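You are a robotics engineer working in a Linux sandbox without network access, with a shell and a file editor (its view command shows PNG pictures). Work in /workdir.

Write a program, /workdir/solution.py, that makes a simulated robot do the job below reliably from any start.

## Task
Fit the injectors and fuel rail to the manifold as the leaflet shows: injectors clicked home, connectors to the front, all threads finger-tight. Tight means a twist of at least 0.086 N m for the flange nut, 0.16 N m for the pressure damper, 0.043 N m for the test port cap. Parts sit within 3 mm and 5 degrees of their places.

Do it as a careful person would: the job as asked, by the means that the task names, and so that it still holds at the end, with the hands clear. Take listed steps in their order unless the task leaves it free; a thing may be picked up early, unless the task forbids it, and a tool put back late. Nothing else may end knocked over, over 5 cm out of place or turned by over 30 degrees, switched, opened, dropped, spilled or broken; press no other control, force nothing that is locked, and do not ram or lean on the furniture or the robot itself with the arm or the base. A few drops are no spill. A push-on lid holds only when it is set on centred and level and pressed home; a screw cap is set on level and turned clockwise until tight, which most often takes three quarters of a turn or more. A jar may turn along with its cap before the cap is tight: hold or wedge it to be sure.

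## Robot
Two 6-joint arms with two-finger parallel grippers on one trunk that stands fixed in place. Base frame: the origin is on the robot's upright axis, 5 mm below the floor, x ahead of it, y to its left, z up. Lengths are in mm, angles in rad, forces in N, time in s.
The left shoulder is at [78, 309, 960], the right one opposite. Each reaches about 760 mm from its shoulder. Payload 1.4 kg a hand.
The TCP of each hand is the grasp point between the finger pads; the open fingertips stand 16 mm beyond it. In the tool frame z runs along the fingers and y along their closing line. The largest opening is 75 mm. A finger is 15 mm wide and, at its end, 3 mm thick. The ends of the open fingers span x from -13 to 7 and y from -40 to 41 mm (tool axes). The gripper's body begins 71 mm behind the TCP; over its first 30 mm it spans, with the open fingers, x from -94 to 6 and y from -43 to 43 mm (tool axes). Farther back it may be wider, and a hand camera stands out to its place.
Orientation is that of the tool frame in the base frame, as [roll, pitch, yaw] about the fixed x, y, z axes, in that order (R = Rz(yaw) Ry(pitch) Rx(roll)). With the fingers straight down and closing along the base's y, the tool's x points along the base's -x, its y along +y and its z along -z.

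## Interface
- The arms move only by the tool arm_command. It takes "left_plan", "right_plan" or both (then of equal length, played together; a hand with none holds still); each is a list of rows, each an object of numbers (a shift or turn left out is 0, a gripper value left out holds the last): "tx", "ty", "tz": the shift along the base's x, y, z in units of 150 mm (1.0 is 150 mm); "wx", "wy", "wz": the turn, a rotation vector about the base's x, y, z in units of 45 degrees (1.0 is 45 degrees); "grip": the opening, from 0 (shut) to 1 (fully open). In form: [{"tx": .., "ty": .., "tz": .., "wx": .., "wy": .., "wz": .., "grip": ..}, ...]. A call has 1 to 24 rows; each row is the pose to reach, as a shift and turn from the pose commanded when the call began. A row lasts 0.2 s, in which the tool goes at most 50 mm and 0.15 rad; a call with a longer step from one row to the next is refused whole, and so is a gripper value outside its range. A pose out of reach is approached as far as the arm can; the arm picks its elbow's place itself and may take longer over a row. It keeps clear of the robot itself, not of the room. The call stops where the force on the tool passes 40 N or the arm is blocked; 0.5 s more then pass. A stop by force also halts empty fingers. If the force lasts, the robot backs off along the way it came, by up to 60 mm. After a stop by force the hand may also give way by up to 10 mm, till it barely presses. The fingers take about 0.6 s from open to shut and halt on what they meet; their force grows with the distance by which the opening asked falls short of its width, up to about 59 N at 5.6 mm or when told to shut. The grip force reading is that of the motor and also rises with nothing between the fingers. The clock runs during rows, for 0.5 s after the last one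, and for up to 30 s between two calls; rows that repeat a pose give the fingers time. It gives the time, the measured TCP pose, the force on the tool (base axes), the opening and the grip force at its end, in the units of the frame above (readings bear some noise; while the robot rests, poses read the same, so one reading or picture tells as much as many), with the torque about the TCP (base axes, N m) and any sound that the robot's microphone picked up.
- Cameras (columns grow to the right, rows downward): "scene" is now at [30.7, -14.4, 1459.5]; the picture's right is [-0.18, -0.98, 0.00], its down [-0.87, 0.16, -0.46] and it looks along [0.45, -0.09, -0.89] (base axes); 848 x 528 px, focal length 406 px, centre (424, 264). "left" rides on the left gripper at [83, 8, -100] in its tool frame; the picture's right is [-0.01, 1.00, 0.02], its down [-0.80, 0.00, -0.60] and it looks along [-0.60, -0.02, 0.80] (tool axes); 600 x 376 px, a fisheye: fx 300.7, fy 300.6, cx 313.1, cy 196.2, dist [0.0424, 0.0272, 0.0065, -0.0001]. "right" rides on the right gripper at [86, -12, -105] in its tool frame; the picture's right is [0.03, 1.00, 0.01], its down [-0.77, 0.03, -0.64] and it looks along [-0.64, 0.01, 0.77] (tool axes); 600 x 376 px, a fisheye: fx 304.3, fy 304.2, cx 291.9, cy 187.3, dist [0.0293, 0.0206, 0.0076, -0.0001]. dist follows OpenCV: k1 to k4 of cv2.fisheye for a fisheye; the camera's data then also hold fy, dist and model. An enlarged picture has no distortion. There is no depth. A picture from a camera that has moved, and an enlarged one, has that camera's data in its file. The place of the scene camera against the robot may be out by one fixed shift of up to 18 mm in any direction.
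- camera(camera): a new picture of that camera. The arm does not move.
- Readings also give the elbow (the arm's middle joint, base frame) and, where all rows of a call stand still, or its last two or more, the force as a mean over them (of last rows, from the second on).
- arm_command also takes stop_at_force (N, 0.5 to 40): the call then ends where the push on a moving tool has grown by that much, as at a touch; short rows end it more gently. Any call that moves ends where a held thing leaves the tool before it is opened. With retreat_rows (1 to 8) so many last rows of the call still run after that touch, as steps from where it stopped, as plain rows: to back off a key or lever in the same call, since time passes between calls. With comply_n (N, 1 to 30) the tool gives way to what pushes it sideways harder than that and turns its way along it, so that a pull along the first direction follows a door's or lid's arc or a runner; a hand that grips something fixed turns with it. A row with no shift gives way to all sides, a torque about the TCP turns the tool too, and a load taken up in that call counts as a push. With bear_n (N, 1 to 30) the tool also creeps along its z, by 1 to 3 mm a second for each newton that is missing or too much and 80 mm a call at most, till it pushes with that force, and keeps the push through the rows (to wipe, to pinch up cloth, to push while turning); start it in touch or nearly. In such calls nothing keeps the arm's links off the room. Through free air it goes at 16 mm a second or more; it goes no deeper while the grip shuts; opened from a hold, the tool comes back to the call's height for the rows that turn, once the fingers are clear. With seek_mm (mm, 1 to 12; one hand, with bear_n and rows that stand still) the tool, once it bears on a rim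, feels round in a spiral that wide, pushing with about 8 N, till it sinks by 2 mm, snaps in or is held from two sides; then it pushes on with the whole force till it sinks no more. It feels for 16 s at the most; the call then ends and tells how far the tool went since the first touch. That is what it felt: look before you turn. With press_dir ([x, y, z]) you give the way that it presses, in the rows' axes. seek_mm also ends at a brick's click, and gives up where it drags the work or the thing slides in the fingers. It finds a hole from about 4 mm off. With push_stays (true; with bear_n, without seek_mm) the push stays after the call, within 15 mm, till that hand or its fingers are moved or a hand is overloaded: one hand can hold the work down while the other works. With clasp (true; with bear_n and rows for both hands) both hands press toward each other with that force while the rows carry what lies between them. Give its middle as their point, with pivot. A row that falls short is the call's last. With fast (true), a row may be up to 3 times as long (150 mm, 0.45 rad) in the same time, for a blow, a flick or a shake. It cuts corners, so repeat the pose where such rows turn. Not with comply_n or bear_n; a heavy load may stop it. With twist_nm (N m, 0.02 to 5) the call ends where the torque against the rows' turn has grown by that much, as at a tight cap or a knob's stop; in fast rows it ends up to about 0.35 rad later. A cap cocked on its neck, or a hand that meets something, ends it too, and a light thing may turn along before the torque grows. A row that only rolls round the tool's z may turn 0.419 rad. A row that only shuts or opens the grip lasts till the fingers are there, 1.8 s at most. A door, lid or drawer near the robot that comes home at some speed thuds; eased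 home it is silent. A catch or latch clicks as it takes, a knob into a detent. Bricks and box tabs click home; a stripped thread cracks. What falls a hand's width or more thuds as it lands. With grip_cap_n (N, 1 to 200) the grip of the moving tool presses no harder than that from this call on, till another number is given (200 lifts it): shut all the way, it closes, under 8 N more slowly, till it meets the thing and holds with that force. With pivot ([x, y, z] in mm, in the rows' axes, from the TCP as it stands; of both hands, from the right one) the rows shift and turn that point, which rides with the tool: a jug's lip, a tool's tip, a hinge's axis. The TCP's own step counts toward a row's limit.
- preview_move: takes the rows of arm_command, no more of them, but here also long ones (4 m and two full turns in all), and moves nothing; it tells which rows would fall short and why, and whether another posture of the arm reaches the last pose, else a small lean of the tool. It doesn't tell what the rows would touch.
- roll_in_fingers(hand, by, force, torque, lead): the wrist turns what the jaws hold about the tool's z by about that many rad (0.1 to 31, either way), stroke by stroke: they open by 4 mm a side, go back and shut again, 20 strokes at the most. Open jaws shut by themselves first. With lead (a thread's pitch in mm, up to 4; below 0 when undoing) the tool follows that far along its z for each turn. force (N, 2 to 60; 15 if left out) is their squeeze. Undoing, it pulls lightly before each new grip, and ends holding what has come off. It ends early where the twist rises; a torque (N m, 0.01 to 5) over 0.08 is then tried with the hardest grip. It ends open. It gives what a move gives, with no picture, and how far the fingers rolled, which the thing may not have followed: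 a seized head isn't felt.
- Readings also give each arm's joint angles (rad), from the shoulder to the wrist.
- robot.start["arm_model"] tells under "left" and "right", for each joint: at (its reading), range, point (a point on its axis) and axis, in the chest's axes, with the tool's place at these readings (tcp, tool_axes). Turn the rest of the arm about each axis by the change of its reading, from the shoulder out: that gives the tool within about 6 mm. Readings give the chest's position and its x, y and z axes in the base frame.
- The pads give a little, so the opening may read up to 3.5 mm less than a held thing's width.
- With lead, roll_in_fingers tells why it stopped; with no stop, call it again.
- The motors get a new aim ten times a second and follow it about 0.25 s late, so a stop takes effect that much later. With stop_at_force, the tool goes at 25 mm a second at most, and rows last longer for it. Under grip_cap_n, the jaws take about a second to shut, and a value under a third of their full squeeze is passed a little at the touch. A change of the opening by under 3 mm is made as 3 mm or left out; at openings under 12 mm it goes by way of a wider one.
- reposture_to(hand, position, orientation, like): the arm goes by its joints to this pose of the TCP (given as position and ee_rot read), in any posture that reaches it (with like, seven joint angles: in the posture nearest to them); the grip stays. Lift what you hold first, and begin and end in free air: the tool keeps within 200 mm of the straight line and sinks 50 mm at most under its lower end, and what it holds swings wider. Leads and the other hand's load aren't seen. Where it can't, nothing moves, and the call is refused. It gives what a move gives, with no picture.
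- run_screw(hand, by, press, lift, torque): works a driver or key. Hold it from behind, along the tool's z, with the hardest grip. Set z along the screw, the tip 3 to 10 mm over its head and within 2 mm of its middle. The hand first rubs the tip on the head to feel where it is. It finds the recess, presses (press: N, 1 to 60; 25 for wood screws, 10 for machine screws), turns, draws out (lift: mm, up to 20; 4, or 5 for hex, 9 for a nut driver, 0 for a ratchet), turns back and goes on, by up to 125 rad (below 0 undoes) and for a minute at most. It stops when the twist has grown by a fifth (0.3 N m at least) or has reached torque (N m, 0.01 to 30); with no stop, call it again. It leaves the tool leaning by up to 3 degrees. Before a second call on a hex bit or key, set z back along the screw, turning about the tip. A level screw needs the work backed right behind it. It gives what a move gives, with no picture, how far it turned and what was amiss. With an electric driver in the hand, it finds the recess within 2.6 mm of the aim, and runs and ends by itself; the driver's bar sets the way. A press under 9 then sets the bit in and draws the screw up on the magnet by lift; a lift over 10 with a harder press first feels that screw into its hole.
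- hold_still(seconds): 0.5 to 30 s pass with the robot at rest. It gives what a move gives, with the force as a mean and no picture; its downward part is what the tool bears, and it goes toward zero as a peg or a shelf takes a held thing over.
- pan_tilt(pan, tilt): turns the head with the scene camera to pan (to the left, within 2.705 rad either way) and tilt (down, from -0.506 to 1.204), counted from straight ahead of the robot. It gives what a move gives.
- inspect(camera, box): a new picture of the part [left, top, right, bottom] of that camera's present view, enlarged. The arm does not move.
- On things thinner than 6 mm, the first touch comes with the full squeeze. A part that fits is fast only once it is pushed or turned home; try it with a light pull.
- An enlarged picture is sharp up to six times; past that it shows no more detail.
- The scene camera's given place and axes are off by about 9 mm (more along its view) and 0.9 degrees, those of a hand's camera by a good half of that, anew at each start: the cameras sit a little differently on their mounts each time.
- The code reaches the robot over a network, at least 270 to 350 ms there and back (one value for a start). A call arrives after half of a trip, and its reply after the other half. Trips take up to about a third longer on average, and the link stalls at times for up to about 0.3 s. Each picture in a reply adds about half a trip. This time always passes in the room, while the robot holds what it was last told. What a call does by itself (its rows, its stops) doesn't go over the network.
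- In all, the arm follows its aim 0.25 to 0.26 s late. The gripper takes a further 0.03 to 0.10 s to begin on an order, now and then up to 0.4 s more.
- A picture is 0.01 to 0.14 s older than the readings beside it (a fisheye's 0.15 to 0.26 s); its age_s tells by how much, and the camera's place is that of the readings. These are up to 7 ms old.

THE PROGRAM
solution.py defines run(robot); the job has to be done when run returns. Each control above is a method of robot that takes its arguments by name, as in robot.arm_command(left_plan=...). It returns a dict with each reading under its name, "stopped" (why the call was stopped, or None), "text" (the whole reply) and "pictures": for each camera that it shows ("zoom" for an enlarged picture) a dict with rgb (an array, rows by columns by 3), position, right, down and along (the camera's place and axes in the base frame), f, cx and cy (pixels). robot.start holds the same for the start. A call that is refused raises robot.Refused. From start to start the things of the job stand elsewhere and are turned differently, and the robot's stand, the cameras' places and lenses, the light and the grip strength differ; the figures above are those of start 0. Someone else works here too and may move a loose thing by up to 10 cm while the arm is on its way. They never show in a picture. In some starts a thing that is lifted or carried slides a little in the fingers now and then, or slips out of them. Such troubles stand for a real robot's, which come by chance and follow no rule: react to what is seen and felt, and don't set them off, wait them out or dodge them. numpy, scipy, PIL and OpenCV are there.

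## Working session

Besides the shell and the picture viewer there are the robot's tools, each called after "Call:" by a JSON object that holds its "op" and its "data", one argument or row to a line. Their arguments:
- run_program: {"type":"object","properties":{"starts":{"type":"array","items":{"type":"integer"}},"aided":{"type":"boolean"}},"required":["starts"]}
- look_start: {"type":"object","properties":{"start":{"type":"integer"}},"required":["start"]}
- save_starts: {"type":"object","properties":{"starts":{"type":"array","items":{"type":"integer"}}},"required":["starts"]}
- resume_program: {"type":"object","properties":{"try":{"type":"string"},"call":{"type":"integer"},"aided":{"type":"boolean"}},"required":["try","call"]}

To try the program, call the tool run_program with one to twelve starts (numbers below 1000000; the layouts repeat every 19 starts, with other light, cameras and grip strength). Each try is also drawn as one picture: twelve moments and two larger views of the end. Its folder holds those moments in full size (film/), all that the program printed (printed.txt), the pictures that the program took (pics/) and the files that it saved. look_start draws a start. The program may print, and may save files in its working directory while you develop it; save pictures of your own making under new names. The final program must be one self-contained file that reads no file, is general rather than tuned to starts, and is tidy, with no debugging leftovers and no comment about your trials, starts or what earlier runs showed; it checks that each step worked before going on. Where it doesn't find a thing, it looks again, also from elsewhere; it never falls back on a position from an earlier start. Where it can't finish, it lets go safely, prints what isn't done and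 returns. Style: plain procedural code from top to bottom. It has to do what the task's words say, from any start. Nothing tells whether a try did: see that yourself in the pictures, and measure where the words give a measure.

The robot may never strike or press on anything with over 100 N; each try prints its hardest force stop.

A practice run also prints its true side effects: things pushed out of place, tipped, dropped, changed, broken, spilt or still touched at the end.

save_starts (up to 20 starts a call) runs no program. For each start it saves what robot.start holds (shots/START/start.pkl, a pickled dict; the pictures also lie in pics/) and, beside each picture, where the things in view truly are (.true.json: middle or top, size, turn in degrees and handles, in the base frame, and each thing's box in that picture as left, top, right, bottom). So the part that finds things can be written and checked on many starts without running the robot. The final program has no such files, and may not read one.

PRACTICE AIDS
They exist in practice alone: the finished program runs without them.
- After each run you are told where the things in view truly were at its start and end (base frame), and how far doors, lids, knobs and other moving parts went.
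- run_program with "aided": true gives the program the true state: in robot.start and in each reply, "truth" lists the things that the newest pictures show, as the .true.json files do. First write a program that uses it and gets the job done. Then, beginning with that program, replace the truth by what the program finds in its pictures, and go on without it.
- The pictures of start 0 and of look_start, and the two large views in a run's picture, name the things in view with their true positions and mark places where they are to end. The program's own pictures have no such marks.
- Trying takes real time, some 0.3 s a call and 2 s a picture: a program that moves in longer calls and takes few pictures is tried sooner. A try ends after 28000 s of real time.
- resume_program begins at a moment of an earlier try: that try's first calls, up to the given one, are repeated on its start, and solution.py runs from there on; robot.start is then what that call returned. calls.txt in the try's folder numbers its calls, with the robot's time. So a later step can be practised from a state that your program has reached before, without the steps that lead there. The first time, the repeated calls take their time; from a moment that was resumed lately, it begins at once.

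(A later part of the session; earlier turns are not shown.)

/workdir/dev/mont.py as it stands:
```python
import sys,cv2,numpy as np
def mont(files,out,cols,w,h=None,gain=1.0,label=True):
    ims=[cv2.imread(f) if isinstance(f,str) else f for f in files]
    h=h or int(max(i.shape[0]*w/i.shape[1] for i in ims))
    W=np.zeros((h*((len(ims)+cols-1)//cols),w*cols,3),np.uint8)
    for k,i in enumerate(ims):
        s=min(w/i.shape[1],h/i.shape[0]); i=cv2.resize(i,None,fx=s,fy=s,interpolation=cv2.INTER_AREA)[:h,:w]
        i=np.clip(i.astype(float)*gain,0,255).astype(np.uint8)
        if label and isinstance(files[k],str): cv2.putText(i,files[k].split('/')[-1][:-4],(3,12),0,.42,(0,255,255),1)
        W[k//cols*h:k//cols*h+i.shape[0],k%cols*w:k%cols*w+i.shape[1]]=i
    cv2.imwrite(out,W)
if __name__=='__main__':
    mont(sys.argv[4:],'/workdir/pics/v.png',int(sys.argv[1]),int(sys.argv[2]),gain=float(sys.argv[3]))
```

View /workdir/pics/v.png

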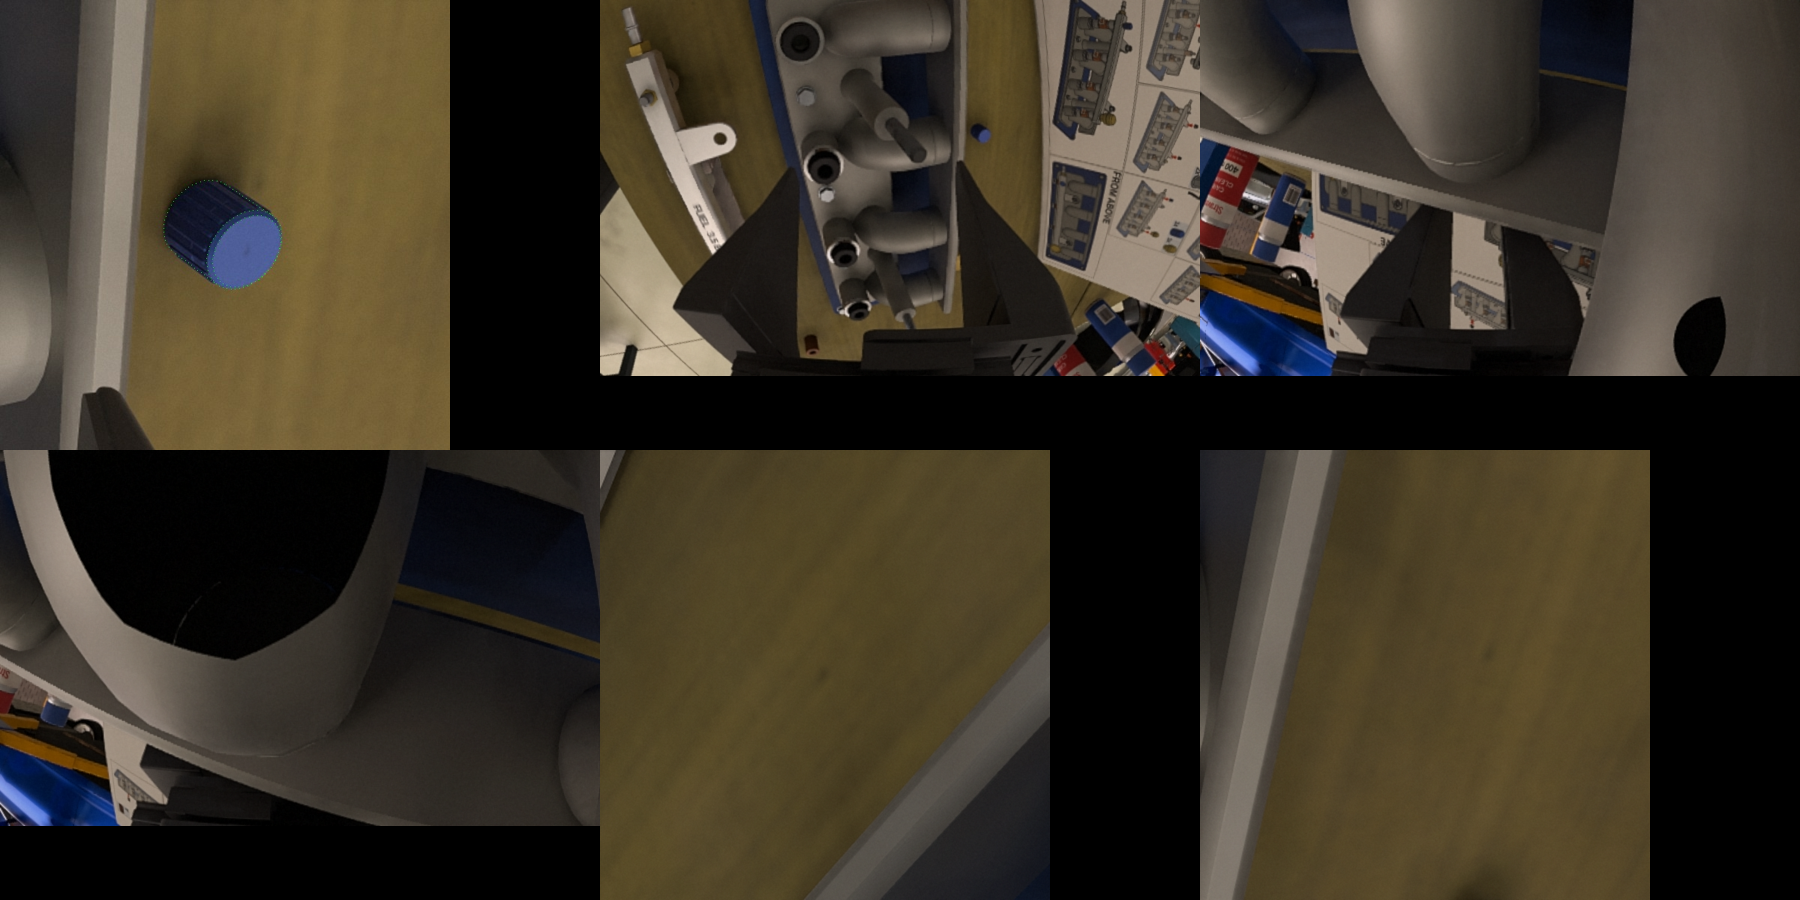

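```bash
cd /workdir && cat src/40_arm.py src/50_move.py
```

```text
# ---------------------------------------------------------------- the arms and their calibration

JOINT_RANGE = np.array([[-2.583, 3.019], [-1.536, 2.059], [0.035, 3.054], [-1.536, 1.536], [0.035, 3.107], [-2.059, 2.059]])
MID_JOINTS = np.array([0, 0.7, 1.2, 1.2, 1.57, 0])
FOREARM, CRANK = np.hypot(60, 245), np.arctan2(60, 245)
STIFFNESS = np.array([150e3, 350e3, 250e3, 15e3, 13e3, 10e3])  # N mm to the radian
PLAY = 0.14 * DEG  # how far the arm trails the motor of its first joint, either way

# The state that the pictures teach: the bench's pose in the base frame, the scene camera's mount, and for each arm its joints'
# offsets, slopes and sag, a drift of the tool that is forgotten as the arm moves on, its camera's and its own mount, and how far
# it overreaches when it is stretched out.
BLOCK = {'left': slice(10, 48), 'right': slice(48, 86)}
DRIFT = np.r_[0.6, 0.6, 0.6, 0.13 * DEG, 0.13 * DEG, 0.13 * DEG]
ARM_MEAN = np.r_[np.zeros(12), np.array([0, 0.2, 1.5, 3, 3, 2]) * DEG / 1000, np.zeros(20)]
ARM_SPREAD = np.r_[np.array([0.6, 0.7, 0.7, 2.5, 2, 2]) * DEG, np.ones(6) * 0.2 * DEG, np.array([0, 0.7, 1, 2, 2, 2]) * DEG / 1000,
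                   DRIFT, 5, 5, 9, np.ones(3) * 0.4 * DEG, 9, 4, 4, np.ones(3) * 0.35 * DEG, 4, 6]
STATE_SPREAD = np.r_[40, 40, 25, 5 * DEG, 7, 7, 12, np.ones(3) * 0.7 * DEG, ARM_SPREAD, ARM_SPREAD]


def shoulder(hand):
    return np.array([60, 300 * SIDE[hand], 960.0])


def forward(hand, q):
    """The tool's frame in the base frame, and the lever of the hand's weight about each joint."""
    s, q = SIDE[hand], np.transpose(q)
    links = [(rz(-s * q[0]), (0, 0, -s), (20, 0, 0)), (ry(q[1]), (0, 1, 0), (0, 0, 264)), (ry(q[2]), (0, 1, 0), (-60, 0, 245)),
             (ry(q[3]), (0, 1, 0), (0, 0, 73.6)), (rx(s * (np.pi / 2 - q[4])), (-s, 0, 0), (0, 0, 0)), (rz(-s * q[5]), (0, 0, -s), (44, 0, 166.7))]
    p, R, points, axes = shoulder(hand), np.eye(3), [], []
    for turn, axis, link in links:
        points.append(p)
        axes.append(R @ axis)
        R = R @ turn
        p = p + R @ link
    weight = p + R @ [-30, 0, -80]
    return frame(p, R), np.stack([-np.cross(axis, weight - point)[..., 2] for axis, point in zip(axes, points)], -1)


def inverse(hand, T, straightest=0.38):
    """The joint angles for tool frames in the base frame; toward those that are too far off, the arm is stretched out."""
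    s = SIDE[hand]
    x, y, z = np.moveaxis(apply(T, (-44, 0, -166.7)) - shoulder(hand), -1, 0)
    swing = np.arctan2(y, x)
    ahead, left = (np.cos(a)[..., None] * T[..., 0, :3] + np.sin(a)[..., None] * T[..., 1, :3] for a in (swing, swing + np.pi / 2))
    pitch = np.arctan2(ahead[..., 2], T[..., 2, 2]) % (2 * np.pi)
    out, up = np.hypot(x, y) - 20 - 73.6 * np.sin(pitch), z - 73.6 * np.cos(pitch)
    bend = np.clip((out ** 2 + up ** 2 - 264 ** 2 - FOREARM ** 2) / (2 * 264 * FOREARM), -1, np.cos(straightest - CRANK))
    lift = np.arctan2(out, up) - np.arctan2(FOREARM * np.sqrt(1 - bend ** 2), 264 + FOREARM * bend)
    elbow = np.arccos(bend) + CRANK
    return np.stack([-s * swing, lift, elbow, pitch - lift - elbow, np.pi / 2 + s * np.arcsin(np.clip(left[..., 2], -1, 1)),
                     -s * np.arctan2(left[..., 0], left[..., 1])], -1)


def joints(hand):
    """The joint readings, the first of them as finely as the pose tells it."""
    q = np.delete(np.array(W.reading[hand + '_joint angles'], float), 2)
    wrist = apply(read_pose(hand), (-44, 0, -166.7)) - shoulder(hand)
    return np.r_[q[0] + wrap(-SIDE[hand] * heading(wrist) - q[0], np.pi), q[1:]]


def read_pose(hand):
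    return frame(W.reading[hand + '_position'], Rotation.from_euler('xyz', W.reading[hand + '_ee_rot']).as_matrix())


def opening(hand):
    return W.reading[hand + '_gripper_width']


def push(hand):
    return np.array(W.reading[hand + '_ft_force'])


def drift_of(hand):
    return np.arange(len(W.x))[BLOCK[hand]][18:24]


def bench(x=None):
    x = W.x if x is None else x
    return frame(x[:3], rz(x[3]))


def footing(hand, x):
    """The base frame as an arm has it, in the bench frame."""
    return inv(bench(x)) @ twist(x[BLOCK[hand]][30:36], shoulder(hand))


def joint_errors(hand, q, x):
    offset, slope, sag = x[BLOCK[hand]][:18].reshape(3, 6)
    return offset + slope * (q - MID_JOINTS) + sag * forward(hand, q)[1]


def stretched(q):
    return np.clip((0.85 - q[..., 2]) / 0.35, 0, 1.1)


def overreach(hand, swing, x):
    """How much farther than it should an arm reaches with its elbow straight, and which way."""
    return x[BLOCK[hand]][36] + x[BLOCK[hand]][37] * (swing - 0.5), rz(-SIDE[hand] * swing) @ [1, 0, 0.15]


def tool_at(hand, q, x):
    """Where the tool truly is at the joint readings q, under the state x."""
    amount, way = overreach(hand, q[..., 0], x)
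    return footing(hand, x) @ frame((stretched(q) * amount)[..., None] * way) @ forward(hand, q + joint_errors(hand, q, x))[0] @ twist(x[BLOCK[hand]][18:24])


def tool(hand, x=None):
    """Where the tool truly is now; the pose reads finer than the joints do."""
    q = joints(hand)
    return tool_at(hand, q + np.eye(6)[0] * W.slack[hand], W.x if x is None else x) @ inv(forward(hand, q)[0]) @ read_pose(hand)


def rough_joints(hand, T):
    """About the joint readings for each of the poses T."""
    T = inv(footing(hand, W.x)) @ T
    amount, way = overreach(hand, inverse(hand, T)[..., 0], W.x)
    return inverse(hand, frame(np.maximum(0, -amount)[..., None] * way) @ T) - joint_errors(hand, MID_JOINTS, W.x)


def joints_for(hand, T):
    """The joint readings at which the tool is truly at T."""
    q = rough_joints(hand, T)
    for _ in range(3):
        here, *near = tool_at(hand, q + 1e-5 * np.eye(7, 6, -1), W.x)
        step = np.linalg.solve(np.array([gap(here, pose) for pose in near]).T / 1e-5, gap(here, T))
        q = q + step / max(1, 10 * abs(step).max(), -step[2] / max(q[2] - 0.35, 1e-6))
    return q


def mount(hand, x=None):
    return W.mounts[hand] @ twist((W.x if x is None else x)[BLOCK[hand]][24:30])


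def eye(camera, x=None):
    x = W.x if x is None else x
    return inv(bench(x)) @ W.head @ twist(x[4:10]) if camera == 'scene' else tool(camera, x) @ mount(camera, x)


def stated_pose(pic):
    return frame(pic['position'], Rotation.from_matrix(np.c_[pic['right'], pic['down'], pic['along']]).as_matrix())


def heed_sounds(hand):
    """A snap tells that the held injector is home; a pop, that the fitted one next to the hand has been pulled out."""
    held, fitted = W.held[hand], [part for part in W.parts if part.kind == 'injector' and part.home]
    if held and held.kind == 'injector':
        held.clicked |= 'snap' in W.reading['text']
    elif fitted and 'pop' in W.reading['text']:
        part = min(fitted, key=lambda part: norm(part.T[:3, 3] - tool(hand)[:3, 3]))
        part.home, part.T, part.lost_at, part.fallen = False, None, part.T[:3, 3], True


def command(name, **arguments):
    """Calls the robot, keeps its readings and forgets as much of each tool's drift as its move calls for."""
    before = {hand: joints(hand) for hand in SIDE}
    pushed = {hand: push(hand) for hand in SIDE}
    try:
        W.reading = {**W.reading, **getattr(W.robot, name)(**arguments)}
    except W.robot.Refused as refusal:
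        raise Trouble(f'the robot refused a call: {refusal}')
    for hand in SIDE:
        W.slack[hand] = np.clip(W.slack[hand] - joints(hand)[0] + before[hand][0], -PLAY, PLAY)
        if hand + '_plan' in arguments:
            heed_sounds(hand)
            far = np.exp(-norm(joints(hand) - before[hand]) / 0.8)
            load = norm(push(hand) - pushed[hand])
            kept = 0.75 * far
            drift = drift_of(hand)
            W.x[drift] *= far
            W.P[drift] *= kept
            W.P[:, drift] *= kept
            W.P[drift, drift] += ((1 - kept ** 2) * (1 + 3 * stretched(joints(hand))) + (load / 6) ** 2) * DRIFT ** 2
    return W.reading


def snap(camera, point=None, span=0):
    """A picture, enlarged to span mm around point if one is given."""
    if point is None:
        pic = command('camera', camera=camera)['pictures'][camera]
    else:
        lens, T = W.lenses[camera], eye(camera)
        size = np.array(lens['rgb'].shape[1::-1])
        half = np.clip(lens['f'] * span / norm(point - T[:3, 3]), 60, size[1]) / 2 * np.array([size[0] / size[1] if camera == 'scene' else 1, 1])
        middle = np.clip(project({**lens, 'T': T}, point)[0], half, size - half)
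        pic = command('inspect', camera=camera, box=[int(v) for v in np.r_[middle - half, middle + half]])['pictures']['zoom']
    if camera in SIDE:  # a joint may have crept since the last move
        T = stated_pose(pic) @ inv(W.mounts[camera])
        W.reading[camera + '_position'], W.reading[camera + '_ee_rot'] = T[:3, 3], Rotation.from_matrix(T[:3, :3]).as_euler('xyz')
    return {**pic, 'T': eye(camera)}


def learn(where, shape, pic, pivot, blockers, least=0.3):
    """Updates the state from a picture of a shape; where(x) is the camera's pose in the shape's frame under the state x."""
    seen_from = where(W.x)
    steps = np.diag(STATE_SPREAD * 1e-4 + 1e-12)
    J = np.array([untwist(seen_from @ inv(where(W.x + step)), pivot) / step.sum() for step in steps]).T
    S = J @ W.P @ J.T + loose(0.1, 0.02) ** 2
    fit = search(shape, np.eye(4), [{**pic, 'T': seen_from}], np.linalg.cholesky(S), pivot, blockers)
    good = fit.quality > least and fit.count > 60 and norm(fit.x) < 7
    DEBUG('learn', fit, pivot, good)
    if good:
        gain = W.P @ J.T @ inv(S)
        for _ in range(3):
            W.x = W.x + gain @ untwist(fit.T @ where(W.x) @ inv(seen_from), pivot)
        W.P = W.P - gain @ (S - fit.spread) @ gain.T
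    return good


def own_hand(hand):
    """The solids of a hand, which hide things from its camera."""
    solids = finger_shape(opening(hand) - 1)['solids'] + finger_shape(opening(hand) + 2)['solids'] + [PALM]
    return moved({'edges': np.zeros((0, 4, 3)), 'solids': solids}, tool(hand))['solids']


# ---------------------------------------------------------------- room to move

# Upright prisms with round corners: middle x and y, half lengths of the inner rectangle, radius of the corners, top.
FIXED = np.array([(39, 0, 70, 195, 0, 8), (20, 0, 26, 160, 12, 19), (97.1, 0, 5.1, 161, 0, 70), (97.1, 0, 3, 159, 0, 72.8)]
                 + [(18.7, 245, 90, 18.3, 0, 23.5), (18.7, 245, 105, 8, 0, 5), (-106, -10, 20, 83, 0, 5)] + [(-106, y, 19, 7, 0, 40) for y in (-71, 51)]
                 + [(x, y, 0, 0, 6.5, z + 6) for x, y, z in BOLTS]
                 + [row for y in BOSSES for row in [(0, y, 0, 0, 15, BOSS_TOP), (68, y, 24, 0, 18, 67), (45, y, 0, 0, 18, 55)]]
                 + [row for x, y in STUDS for row in [(x, y, 0, 0, 10.5, POST_TOP), (x, y, 0, 0, 4, STUD_TOP)]])
# Upright posts that cover a part: a point of the part, a radius, and how far the top is over that point.
POSTS = {kind: [(0, 0, height / 2, radius, height / 2)] for kind, (radius, height) in SIZES.items()}
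POSTS['injector'] = [(0, 0, 8, 8, 5), (0, 0, 26, 10.6, 10.6), (0, 0, 42, 10.6, 10.6), (0, 0, 56, 7, 7), (0, 0, 66, 7, 7), (18, 0, 45, 9, 8)]
POSTS['rail'] = ([(0, y, 24.5, 12, 10) for y in range(-150, 151, 12)] + [(x, y, 31, 13, 3) for x in (22, 38) for y in (-88, 88)]
                 + [(0, -136, 40, 7, 6.5), (0, 130, 40, 4, 6), (0, 168, 24.5, 8, 8), (0, 182, 24.5, 7, 5)])


def obstacles(without=(), also=()):
    rows = []
    for part in W.parts + list(also):
        if part.T is not None and not any(part is other for other in without):
            for *point, radius, over in POSTS[part.kind]:
                x, y, z = apply(part.T, point)
                if part.T[2, 2] < 0.9 and part.kind != 'injector':
                    radius, over = np.hypot(radius, over), radius
                rows.append((x, y, 0, 0, radius, z + over))
    return np.r_[FIXED, np.reshape(rows, (-1, 6))]


def hand_points(width):
    """Points on a hand, in the tool's frame, each with the room that it is to be given."""
    points = []
    for z in [16, 12, 8, 3, -3, -10, -18, -26, -34, -42, -50, -58, -66]:
        back, outer = np.interp(z, [-50, -42, -30, -12, 16], [-93, -65, -46, -30, -5]), np.interp(z, [-55, -12, 16], [24, 6.6, 2])
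        for x in np.linspace(back, 7, 3 + int((16 - z) / 9)):
            points += [(x, s * (width / 2 + y), z, max(0, 5 - z) / 15) for s in (-1, 1) for y in (0, outer)]
    points += [(x, y, -73, 6) for x in np.linspace(-92, 4, 8) for y in np.linspace(-1, 1, 7) * max(41, width / 2 + 22)]
    points += [(x, y, -88, 8) for x in (-90, -44, 2) for y in (-39, 0, 39)] + [(-86, 0, -104, 22)]
    points += [(-44, 0, z, 34) for z in range(-105, -190, -20)]
    points += [(x, 0, -122, 11) for x in range(-10, 75, 12)] + [(84, y, -122, 19) for y in (-11, 11)]
    return np.array(points)


# Balls that cover the motors at the wrist, in the frame of the link that bears them.
WRIST = np.array([(x, y, z, 25) for x in (-78, -52) for y in (-14, 14) for z in (-14, 14)]
                 + [(x, y, z, 27) for x in (-14, 14) for y in (-22, 22) for z in (-90, -58, -20)], float)


def wrist_frame(hand, T):
    """The frame of the wrist's link for each of the tool's frames T."""
    middle = apply(T, (-44, 0, -166.7))
    swing = heading((middle - apply(inv(bench()), shoulder(hand))).T).T
    return frame(middle, rz(swing) @ ry(np.arctan2(np.cos(swing) * T[..., 0, 2] + np.sin(swing) * T[..., 1, 2], T[..., 2, 2])))


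def clearance(points, T, things):
    """How much more room than they need the points have, up to 20 mm, when carried by each of the frames T."""
    P = apply(T, points[:, :3]).astype(np.float32)
    x, y, z = np.moveaxis(apply(bench().astype(np.float32), P), -1, 0).reshape(3, -1)
    trunk = np.maximum(np.hypot(np.maximum(0, x - 150), np.maximum(0, abs(y) - 410)) - 34, z - 905)
    x, y, z = np.moveaxis(apply(inv(W.leaflet).astype(np.float32), P), -1, 0).reshape(3, -1)
    leaflet = np.maximum(np.maximum(0.5 * z - 0.87 * x, z - 262), abs(y) - 210) - 5
    x, y, z = np.moveaxis(P, -1, 0).reshape(3, -1)
    room = np.minimum(z, np.minimum(trunk, leaflet))
    reach = np.resize(points[:, 3].astype(np.float32) + 20, len(x))
    for mx, my, hx, hy, radius, top in things if len(x) else []:
        if abs(np.clip(mx, x.min(), x.max()) - mx) < hx + radius + 60 and abs(np.clip(my, y.min(), y.max()) - my) < hy + radius + 60:
            i = np.flatnonzero((abs(x - np.float32(mx)) - reach < hx + radius) & (abs(y - np.float32(my)) - reach < hy + radius))
            dx, dy, above = abs(x[i] - mx) - hx, abs(y[i] - my) - hy, z[i] - top
            aside = np.where((dx > 0) & (dy > 0), np.hypot(dx, dy), np.maximum(dx, dy)) - radius
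            room[i] = np.minimum(room[i], np.where((aside > 0) & (above > 0), np.hypot(aside, above), np.maximum(aside, above)))
    return np.minimum((room.reshape(P.shape[:-1]) - points[:, 3]).min(-1), 20)


def room_for(hand, points, T, things):
    return np.minimum(clearance(points, T, things), clearance(WRIST, wrist_frame(hand, T), things))


def strain(hand, T):
    """How awkward each of the poses T is for an arm: 0 is easy, infinite is out of reach."""
    q = rough_joints(hand, T)
    spare = np.minimum(q - JOINT_RANGE[:, 0], JOINT_RANGE[:, 1] - q) - [0.1, 0.1, 0.45, 0.06, 0.3, 0.06]
    cost = (np.maximum(0, 1 - spare / 0.4) ** 2).sum(-1) + 0.3 * (q[..., 4] - np.pi / 2) ** 2
    return np.where(np.all(spare > 0, axis=-1), cost, np.inf)


# ---------------------------------------------------------------- moving

DOWN = np.diag([-1.0, 1, -1])
PAD = np.array([2.5, 0, 12])  # the point between the fingertips that a part is held at
LIFTS = np.r_[-120:-10:20, -8, 0, 8, 20:110:20, 130:290:30]


def row(step, width=None):
    values = dict(zip(['tx', 'ty', 'tz', 'wx', 'wy', 'wz'], map(float, np.r_[step[:3] / 150, step[3:] / (np.pi / 4)])))
    return values if width is None else {**values, 'grip': float(np.clip(width / 75, 0, 1))}


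def fell_short():
    return 'out of reach' in W.reading['text']


def follow(hand, path, aim=None, **options):
    """Takes a hand through a list of joint readings, from where it is or from the aim that it has. Tells whether nothing stopped it."""
    poses = [read_pose(hand) if aim is None else forward(hand, aim)[0]] + [forward(hand, q)[0] for q in path]
    for k in range(0, len(path), 24):
        rows = [row(gap(poses[k], T)) for T in poses[k + 1:k + 25]]
        if command('arm_command', **{hand + '_plan': rows}, **options)['stopped']:
            return False
        if fell_short():
            break
    return True


def glide(hand, T, within=2.0):
    """Takes a hand straight to T, and goes after what it falls short by. Tells whether it got there."""
    most = max(norm(push(hand)) + 8, 16)
    for attempt in range(4):
        q, short = joints_for(hand, T), gap(tool(hand), T)
        if attempt and max(norm(short[:3]), 100 * norm(short[3:]) - 1) < within + 0.15 * attempt:
            break
        swing = q[0] - W.slack[hand] - joints(hand)[0]
        q[0] += np.sign(swing) * PLAY if abs(swing) > PLAY / 3 else -W.slack[hand]
        step = gap(read_pose(hand), forward(hand, q)[0])
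        rows = int(np.clip(np.ceil(max(norm(step[:3]) / 15, norm(step[3:]) / 0.12)), 1, 24))
        stopped = command('arm_command', **{hand + '_plan': [row(step * k / rows) for k in range(1, rows + 1)]})['stopped']
        DEBUG('glide', hand, T)
        if stopped or norm(push(hand)) > most:
            return False
    return norm(gap(tool(hand), T)[:3]) < within + 3


def carried_points(hand, width):
    points, part = hand_points(width), W.held[hand]
    if part:
        corners = apply(part.in_hand, SHAPES[part.kind]['edges'][::9, 0])
        posts = np.array(POSTS[part.kind])
        points = np.r_[points, np.c_[corners, np.zeros(len(corners))], np.c_[apply(part.in_hand, posts[:, :3]), posts[:, 3:].min(1)]]
    return points


def rows_apart(A, B):
    """How many rows it takes from each of the frames A to those in B."""
    turn = np.arccos(np.clip(((A * B)[:, :3, :3].sum((1, 2)) - 1) / 2, -1, 1))
    return np.maximum(norm((A - B)[:, :3, 3], axis=1) / 42, turn / 0.135) + 1e-6


def ways_between(hand, q0, q1, slant):
    """Joint readings that swing a tool round its shoulder from q0 to q1, by stage and by how much it is lifted, with a slant outward."""
    share = (1 - np.cos(np.linspace(0, np.pi, 8 + int(14 * norm((q1 - q0) * (2, 2, 1, 1, 1, 1)))))) / 2
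    T = forward(hand, q0 + share[:, None] * (q1 - q0))[0]
    x, y, z = (T[[0, -1], :3, 3] - shoulder(hand)).T
    out, swing, up = (a + share[:, None] * (b - a) for a, b in (np.hypot(x, y), np.arctan2(y, x), z))
    outward = rz(swing)[..., 0]
    T[:, :3, 3] = shoulder(hand) + out * outward[:, 0] + up * UP
    low, high = np.min([q0, q1, JOINT_RANGE[:, 0] + 0.1], axis=0), np.max([q0, q1, JOINT_RANGE[:, 1] - 0.1], axis=0)
    return np.clip(inverse(hand, frame(LIFTS[:, None] * (UP + slant * outward)) @ T[:, None], min(0.65, q0[2], q1[2])), low, high)


def route(hand, q1, slant):
    """Joint readings, a row apart, that take a hand to q1 if there is a way: slowly near things, and low with a part in it."""
    q0, points, things, carrying = joints(hand), carried_points(hand, opening(hand)), obstacles(), W.held[hand] is not None
    Q = ways_between(hand, q0, q1, slant)
    a, b = KDTree(np.indices(Q.shape[:2]).reshape(2, -1).T).query_pairs(1.5, output_type='ndarray').T
    Q = Q.reshape(-1, 6)
    first, last = ends = list(LIFTS).index(0) + np.array([0, len(Q) - len(LIFTS)])
    Q[ends] = q0, q1
    T = tool_at(hand, Q, W.x)
    room = room_for(hand, points, T, things)
    cost = 1 + ((20 - room) / 4) ** 2 + 100 * np.maximum(0, -room) + carrying * np.maximum(0, T[:, 2, 3]) / 15
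    graph = csr_matrix((rows_apart(T[a], T[b]) * (cost[a] + cost[b]), (a, b)), shape=(len(Q), len(Q)))
    for _ in range(30):
        before, path = dijkstra(graph, False, first, True)[1], [last]
        while path[0] != first:
            path.insert(0, before[path[0]])
        q = np.concatenate([np.linspace(Q[i], Q[j], 4, endpoint=False) for i, j in zip(path, path[1:])] + [[q1]])
        poses = tool_at(hand, q, W.x)
        spare = room_for(hand, points, poses, things)
        needed = np.minimum(5, np.min(room[ends] - 1.5 + norm(poses[:, None, :3, 3] - T[ends, :3, 3], axis=2) / 20, axis=1))
        if np.all(spare >= needed):
            rows = np.r_[0, np.cumsum(rows_apart(poses[:-1], poses[1:]) / np.clip(spare[1:] / 18, 0.35, 0.6 if carrying else 1))]
            return list(zip(*[np.interp(np.linspace(0, rows[-1], int(rows[-1]) + 2)[1:], rows, joint) for joint in q.T]))
        for k in np.unique(np.flatnonzero(spare < needed) // 4):
            graph[min(path[k:k + 2]), max(path[k:k + 2])] += 1e4
    return []


def swing_to(hand, q, width=None):
    if width is not None and opening(hand) > width + 3:
        set_jaws(hand, width)
    for _ in range(3):
        path = route(hand, q, 0) or route(hand, q, 0.8) or route(hand, q, -0.8)
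        if not path:
            raise Trouble('no free way for the arm')
        if not follow(hand, path):
            raise Trouble('the arm was stopped on its way')
        if not fell_short():
            break
    if width is not None and abs(opening(hand) - width) > 2:
        set_jaws(hand, width)


def park(hand):
    """Folds an arm away, out to its side."""
    q = inverse(hand, frame((130, 550 * SIDE[hand], 1030), rz(1.3 * SIDE[hand]) @ DOWN))
    if norm(joints(hand) - q) > 0.1:
        swing_to(hand, q)


def travel(hand, goal, width=None):
    """Takes a hand to the frame or joint readings goal, with the other arm out of the way."""
    park('left' if hand == 'right' else 'right')
    swing_to(hand, goal if goal.ndim == 1 else joints_for(hand, goal), width)


def set_jaws(hand, width, force=200):
    return command('arm_command', **{hand + '_plan': [row(np.zeros(6), width)]}, grip_cap_n=force)
```

```bash
cd /workdir && for s in 12 31 50 69 88 126 145 240; do echo == $s; grep -E "TROUBLE" runs/067_start$s/log.txt | cut -c1-150; done; grep -B14 "TROUBLE.*could not be lined" runs/067_start*/log.txt | cut -c1-200 | sed 's/runs.067_//; s/.log.txt//' | head -70
```

```text
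== 12
[152] TROUBLE the seal does not sit right ['fit_part:2007']
[336] TROUBLE the injector could not be lined up ['fetch_early:2019', 'bring:1961', 'nudge:1923', 'line_up:1791']
[344] TROUBLE the injector could not be lined up ['put_aside:1901', 'set_down:1845', 'line_up:1791']
[349] TROUBLE the injector had to be laid down ['free_hands:2079', 'lay_down:1945', 'lose:1629']
== 31
[275] TROUBLE the cap cannot be pushed on ['fetch_early:2019', 'bring:1961', 'nudge:1921', 'next_push:1912']
== 50
[195] TROUBLE the seal is no longer where it was ['fit_part:2001', 'bring:1956', 'look_again:1646', 'lose:1629']
== 69
[121] TROUBLE the seal does not sit right ['fit_part:2007']
[350] TROUBLE the damper cannot be pushed on ['fetch_early:2019', 'bring:1961', 'nudge:1921', 'next_push:1912']
== 88
[107] TROUBLE the seal did not stay where it was put ['fit_part:2005', 'let_go:1869', 'look_over:1884', 'lose:1629']
[214] TROUBLE the seal is no longer where it was ['fit_part:2001', 'bring:1956', 'look_again:1646', 'lose:1629']
[357] TROUBLE the fingers did not get a proper hold of the seal ['fit_part:2001', 'bring:1959', 'take_hold:1728']
[368] TROUBLE the fingers did not get a proper hold of the seal ['fit_part:2001', 'bring:1959', 'take_hold:1728']
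[407] TROUBLE the seal could not be lined up ['fit_part:2001', 'bring:1963', 'set_down:1845', 'line_up:1791']
[599] TROUBLE the cap cannot be pushed on ['fetch_early:2019', 'bring:1961', 'nudge:1921', 'next_push:1912']
== 126
[223] TROUBLE the seal does not sit right ['fit_part:2007']
[346] TROUBLE the injector could not be lined up ['fetch_early:2019', 'bring:1961', 'nudge:1923', 'line_up:1791']
[383] TROUBLE the fingers did not get a proper hold of the damper ['fetch_early:2019', 'bring:1959', 'take_hold:1728']
[412] TROUBLE the damper cannot be pushed on ['fetch_early:2019', 'bring:1961', 'nudge:1921', 'next_push:1912']
== 145
[248] TROUBLE the fingers did not get a proper hold of the cap ['fetch_early:2019', 'bring:1959', 'take_hold:1728']
[268] TROUBLE the injector could not be lined up ['fetch_early:2019', 'bring:1961', 'nudge:1923', 'line_up:1791']
[273] TROUBLE the injector does not come up ['put_aside:1901', 'set_down:1836', 'lift:1745']
[277] TROUBLE the injector had to be laid down ['free_hands:2079', 'lay_down:1945', 'lose:1629']
[299] TROUBLE the injector could not be lined up ['fetch_early:2019', 'bring:1961', 'nudge:1923', 'line_up:1791']
[352] TROUBLE the cap is not where it was left ['fetch_early:2019', 'bring:1961', 'nudge:1928', 'find_again:1877', 'lose:1629']
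[388] TROUBLE there is no grip for the cap ['fetch_early:2019', 'bring:1953', 'plan_next:1621']
== 240
[181] TROUBLE the seal is no longer where it was ['fit_part:2001', 'bring:1956', 'look_again:1646', 'lose:1629']
[230] TROUBLE the fingers did not get a proper hold of the cap ['fetch_early:2019', 'bring:1959', 'take_hold:1728']
[260] TROUBLE the cap is not where it was left ['fetch_early:2019', 'bring:1961', 'nudge:1928', 'find_again:1877', 'lose:1629']
[368] TROUBLE the cap cannot be pushed on ['fetch_early:2019', 'bring:1961', 'nudge:1921', 'next_push:1912']
start12-  [297] held injector o42 q=0.48/0.48 n=452 [-0.14 -0.07  0.16 -0.14 -0.19 -0.13] w 12.2 
start12-[297] hover err [ 0.2  -0.   -3.84  0.17  0.02 -0.35]
start12-  [306] identify damper o43 score=0.66 q=0.69 share=1.00 [ 129.6  -123.27   -2.69] axis [ 0. -0.  1.]
start12-  [310] held injector o44 q=0.47/0.47 n=451 [ 0.01 -0.16  0.04  0.19  0.07 -0.19] w 12.2 
start12-[310] hover err [ 1.99 -0.2  -8.45 -1.28 -0.45 -0.36]
start12-  [314] held injector o45 q=0.49/0.49 n=441 [ 0.1   0.   -0.12  0.36 -0.01  0.4 ] w 12.2 
start12-[314] hover err [-0.61 -0.07 -5.79  0.27  0.13  0.43]
start12-[318] nudged pad [ 131.95 -124.57   82.09] F [-4.28  3.08 -0.1 ] tq [ 0.06  0.   -0.03] w 12.2 g 55.3 part [ 131.83 -124.13   20.82] axis [-0.21 -0.19]
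start12-  [323] identify damper o46 score=0.63 q=0.65 share=1.00 [ 133.02 -147.52   -2.  ] axis [0. 0. 1.]
start12-  [328] held injector o47 q=0.53/0.52 n=410 [ 0.18 -0.23 -0.16  0.33  0.31 -0.08] w 12.2 
start12-[328] hover err [ -1.26  -3.53 -11.93  -0.71  -0.62  -0.06]
start12-  [334] held injector o48 q=0.48/0.47 n=216 [ 1.16 -0.16 -1.46 35.22  1.29 22.93] w 12.2 
start12-[334] hover err [ 2.17  0.91 -4.78  0.32 -1.31 42.1 ]
start12-Trouble: the injector could not be lined up
start12:[336] TROUBLE the injector could not be lined up ['fetch_early:2019', 'bring:1961', 'nudge:1923', 'line_up:1791']
start12-  [342] held injector o49 q=0.44/0.45 n=466 [ -1.69   0.08   2.25 -34.68  -2.02 -22.94] w 12.2 
start12-[342] hover err [ -1.21  -1.57  -8.44   1.69   0.55 -42.01]
start12-Trouble: the injector could not be lined up
start12:[344] TROUBLE the injector could not be lined up ['put_aside:1901', 'set_down:1845', 'line_up:1791']
--
start126-[309] hover err [ 0.47  0.6  -5.31 -0.04 -0.32  0.11]
start126-[311] nudged pad [ 133.55 -124.88   82.42] F [-3.38  3.23  0.7 ] tq [ 0.06 -0.02  0.01] w 12.1 g 55.3 part [ 132.44 -122.43   21.1 ] axis [-0.24 -0.19]
start126-  [316] identify damper o51 score=0.77 q=0.77 share=0.85 [ 133.09 -145.67   -1.93] axis [0. 0. 1.]
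start126-  [321] held injector o52 q=0.48/0.47 n=316 [0.31 0.1  0.05 0.02 0.37 0.07] w 12.1 
start126-[321] hover err [ 1.86 -2.47 -7.17 -0.99 -1.36  0.15]
start126-  [327] held injector o53 q=0.38/0.38 n=286 [-0.6  -0.25  0.73  0.88 -0.51  0.4 ] w 12.1 
start126-[327] hover err [-0.93 -1.21 -4.29  0.23 -0.04  1.  ]
start126-  [333] held injector o54 q=0.25/0.64 n=73 [ 1.78 -0.37  2.27 -1.56 -0.08 -0.97] w 12.1 SLID
start126-[333] hover err [ 2.16  1.04  4.55  0.01 -0.48 -1.87]
start126-  [339] held injector o55 q=0.44/0.45 n=220 [-1.99  0.02 -2.96  0.53  0.5   0.42] w 12.1 
start126-[339] hover err [ 1.71  0.56 -3.03 -0.07 -0.62  0.73]
start126-  [344] held injector o56 q=0.32/0.44 n=162 [-3.06  0.52  2.76 20.86 -3.32 14.63] w 12.1 
start126-[344] hover err [-3.77  1.88 -0.48  0.64  3.26 25.4 ]
start126-Trouble: the injector could not be lined up
start126:[346] TROUBLE the injector could not be lined up ['fetch_early:2019', 'bring:1961', 'nudge:1923', 'line_up:1791']
--
start145-[230] CHECK seal [  -0.63 -131.68   48.48] tilt [0.17 0.07] yaw -30.9 TRUE [  -0.37 -132.89] foot 48 yaw -106
start145-[230] CHECKPOINT 04 real 499
start145-[236] PLAN cap [154.49  20.87  -0.11] -> [ 59.99 319.99   0.01] left cost 9.12 width 21.8 tilts 36 36 az -4 26 SHIFT real 524
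start145-  [240] locate cap o38 q=0.70 n=207 [ 0.99  0.2   0.25 -0.15  0.08  0.  ] [155.49  21.07   0.14]
start145-[246] shut pad [153.01  20.81  10.  ] F [ 4.27 -0.88 -1.  ] tq [0.02 0.03 0.  ] w 0.0 g 42.2
start145-Trouble: the fingers did not get a proper hold of the cap
start145-[248] TROUBLE the fingers did not get a proper hold of the cap ['fetch_early:2019', 'bring:1959', 'take_hold:1728']
start145-[248] PLAN injector [ 42.21 245.52   5.01] -> [150.25   6.64   6.83] left cost 6.22 width 27 tilts 40 40 az -5 -10 NUDGE real 568
start145-  [252] locate injector o39 q=0.55 n=432 [ 1.05 -0.48  0.67  0.02 -0.23  0.49] [ 43.26 245.04   5.69]
start145-  [255] locate injector o40 q=0.45 n=378 [-0.16  0.8   0.03 -0.08 -0.18 -0.09] [ 43.1  245.83   5.72]
start145-[256] shut pad [ 43.4  244.88  67.56] F [-0.02 -0.6   1.4 ] tq [-0.02  0.07 -0.02] w 12.2 g 54.8
start145-  [262] held injector o41 q=0.51/0.52 n=500 [-0.49 -0.08  0.18  1.18 -0.45  1.65] w 12.2 
start145-[262] hover err [  1.6   -0.63 -11.76  -0.07   0.39   2.01]
start145-Trouble: the injector could not be lined up
start145:[268] TROUBLE the injector could not be lined up ['fetch_early:2019', 'bring:1961', 'nudge:1923', 'line_up:1791']
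start145-Trouble: the injector does not come up
start145-[273] TROUBLE the injector does not come up ['put_aside:1901', 'set_down:1836', 'lift:1745']
start145-[275] bear 3 {} pad [-141.5  -208.12   62.71] F [-1.59  2.67  4.1 ] tq [0.1  0.07 0.01] w 12.6 g 14.8 part [-141.29 -208.31    1.05] axis [-0.67  0.49]
start145-Trouble: the injector had to be laid down
start145-[277] TROUBLE the injector had to be laid down ['free_hands:2079', 'lay_down:1945', 'lose:1629']
start145-[277] PLAN injector [ 88.22 245.36   5.04] -> [147.82   7.77   6.83] left cost 6.24 width 27 tilts 44 44 az -9 0 NUDGE real 652
start145-  [280] locate injector o42 q=0.55 n=517 [ 0.75 -0.47  0.73 -0.02  0.05 -0.72] [ 88.98 244.89   5.77]
start145-  [284] locate injector o43 q=0.52 n=490 [ 0.02  1.46  0.25 -0.02  0.18 -0.04] [ 89.   246.36   6.02]
start145-[287] shut pad [ 88.64 246.51  66.59] F [0.03 0.8  0.7 ] tq [-0.01 -0.01  0.01] w 12.2 g 55.4
start145-  [293] held injector o44 q=0.53/0.54 n=459 [-0.39 -0.11  0.02 -0.08 -0.39  0.17] w 12.2 
start145-[293] hover err [ 0.89 -1.17 -9.73 -0.65  0.3   0.2 ]
start145-Trouble: the injector could not be lined up
start145:[299] TROUBLE the injector could not be lined up ['fetch_early:2019', 'bring:1961', 'nudge:1923', 'line_up:1791']
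--
start88-Trouble: the fingers did not get a proper hold of the seal
start88-[368] TROUBLE the fingers did not get a proper hold of the seal ['fit_part:2001', 'bring:1959', 'take_hold:1728']
start88-[368] PLAN seal [ -3.41 -50.67  53.66] -> [   0.  -132.    47.4] left cost 2.66 width 33 tilts 29 32 az -142 -160 final real 719
start88-  [374] locate seal o49 q=0.39 n=528 [ 3.12  4.95 -1.05 -0.73  0.87 -0.03] [ -0.28 -45.72  52.61]
start88-  [380] locate seal o50 q=0.31 n=496 [-0.44  0.36  0.07  0.12  0.23 -0.02] [ -0.72 -45.36  52.68]
```

```bash
cd /workdir; cat dev/lib.py; ls dev data
```

```text
import os; os.environ["OFFLINE"]="1"
import glob,json
for f in sorted(glob.glob('/workdir/src/[1-8]*.py'))+['/workdir/dev/dbg.py']: exec(compile(open(f).read(),f,'exec'))
import sys; sys.path.insert(0,'/workdir/dev')
from mont import mont
def loadpic(path):
    c=json.load(open(path[:-4]+'.json')); c['rgb']=cv2.imread(path)[:,:,::-1].copy(); c['T']=stated_pose(c); return c
def drawn(pic,shape,solids=(),gain=1.4,spacing=5,im=None,col=(0,255,0)):
    if im is None: im=np.ascontiguousarray(np.clip(pic['rgb'][:,:,::-1]*float(gain),0,255).astype(np.uint8))
    P=outline(shape,pic,solids,spacing)[0]
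    if len(P):
        for u,v in project(pic,P): im[int(round(v)),int(round(u))]=col
    return im
def survey_data(n):
    restore(SimpleNamespace(start=None),f'/workdir/data/cal{n}.pkl')
    d=pickle.load(open(f'/workdir/data/survey{n}.pkl','rb'))
    for p in d['pics']: p['rgb']=cv2.imdecode(p.pop('jpg'),1)
    return d
def pics_of(run):
    """call number -> picture path"""
    fs=sorted([f for f in glob.glob(f'/workdir/runs/{run}/pics/*.png') if not os.path.basename(f).startswith('000_')],key=lambda f:int(os.path.basename(f).split('_')[0]))
    cs=[int(l.split()[0]) for l in open(f'/workdir/runs/{run}/calls.txt') if l.split()[3] in ('camera','inspect','pan_tilt')]
    return dict(zip(cs,fs))
def fat(p): p=dict(p); p['rgb']=cv2.imdecode(p.pop('jpg'),1); return p
def drop_data(run,n):
    restore(SimpleNamespace(start=None),f'/workdir/runs/{run}/ck_d{n:02d}.pkl')
    d=pickle.load(open(f'/workdir/runs/{run}/drop{n:02d}.pkl','rb'))
    d['before'],d['after']=fat(d['before']),fat(d['after']); d['pics']=[(fat(p),own) for p,own in d['pics']]
    d['true']=[(apply(inv(D.M),t['centre']),t) for t in d['new'] if KINDS.get(t['name'])==d['kind']]
    return d
def drop_full(run,n):
    d=drop_data(run,n); ps=pics_of(run); ks=[k for k in sorted(ps) if k<=D.calls and ps[k].endswith('scene.png')]
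    a,b=loadpic(ps[ks[-2]]),loadpic(ps[ks[-1]]); a['T']=b['T']=eye('scene'); W.before=a; d['full']=b
    return d
ALLDROPS=[(os.path.basename(os.path.dirname(f)),int(f[-6:-4])) for f in sorted(glob.glob('/workdir/runs/050_*/drop*.pkl'))]
def hand_pic(path,pivot=None,width=75):
    hand='left' if 'left' in os.path.basename(path) else 'right'
    pic=loadpic(path); T=stated_pose(pic)@inv(W.mounts[hand])
    W.reading[hand+'_position'],W.reading[hand+'_ee_rot']=T[:3,3],Rotation.from_matrix(T[:3,:3]).as_euler('xyz')
    W.reading[hand+'_joint angles']=np.insert(inverse(hand,T),2,0); W.reading[hand+'_gripper_width']=width
    d=drift_of(hand); W.x[d]=0; W.P[d]=0; W.P[:,d]=0; W.P[d,d]=DRIFT**2
    if pivot is not None: learn(lambda x: eye(hand,x),MANIFOLD,pic,pivot,blockers(hand),0.38)
    pic['T']=eye(hand); return hand,pic
data:
cal0.pkl
cal1.pkl
cal10.pkl
cal11.pkl
cal12.pkl
cal13.pkl
cal14.pkl
cal15.pkl
cal16.pkl
cal17.pkl
cal18.pkl
cal2.pkl
cal3.pkl
cal4.pkl
cal5.pkl
cal6.pkl
cal7.pkl
cal8.pkl
cal9.pkl
ck145_04.pkl
ck240_04.pkl
colours.pkl
inhand_nut.pkl
lay0.pkl
lay1.pkl
lay10.pkl
lay11.pkl
lay12.pkl
lay13.pkl
lay14.pkl
lay15.pkl
lay16.pkl
lay17.pkl
lay18.pkl
lay2.pkl
lay3.pkl
lay4.pkl
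lay5.pkl
lay6.pkl
lay7.pkl
lay8.pkl
lay9.pkl
perched0.pkl
perched1.pkl
plugs.pkl
rails.pkl
rails_res0.pkl
rails_res1.pkl
survey0.pkl
survey1.pkl
survey10.pkl
survey11.pkl
survey12.pkl
survey13.pkl
survey14.pkl
survey15.pkl
survey16.pkl
survey17.pkl
survey18.pkl
survey2.pkl
survey3.pkl
survey4.pkl
survey5.pkl
survey6.pkl
survey7.pkl
survey8.pkl
survey9.pkl

dev:
ba.py
base.py
dbg.py
dbg_run.py
drops.sh
e1.py
e2.py
e3.py
ed.py
f1.py
feel.py
final_v1.py
final_v2.py
final_v3.py
fingers.pkl
full.py
geo.py
k1.py
k2.py
k3.py
k4.py
k5.py
kin.pkl
lib.py
m1.py
m2.py
m3.py
m4.py
m5.py
m6.py
m7.py
m_all.py
model.py
mont.py
p1.py
p2.py
p3.py
p4.py
p5.py
p6.py
p7.py
p8.py
p9.py
parts.pkl
q1.py
q2.py
q3.py
q3s.py
q4.py
q5.py
q6.py
q7.py
r1.py
r2.py
r3.py
r4.py
r5.py
r6.py
s1.py
s2.py
s3.py
s4.py
s5.py
scenes.py
seals.py
sealx.sh
shifts.py
sk.py
stiff.py
t.py
t1.py
t2.py
t3.py
t4.py
t5.py
t6.py
t7.py
th.py
u1.py
u2.py
u3.py
u4.py
u5.py
util.py
v1.py
v2.py
v3.py
v4.py
x1.py
x10.py
x11.py
x12.py
x2.py
x3.py
x4.py
x5.py
x6.py
x7.py
x8.py
x9.py
x_drop.py
y1.py
y2.py
y3.py
y4.py
y5.py
y6.py
y7.py
zs.py
```

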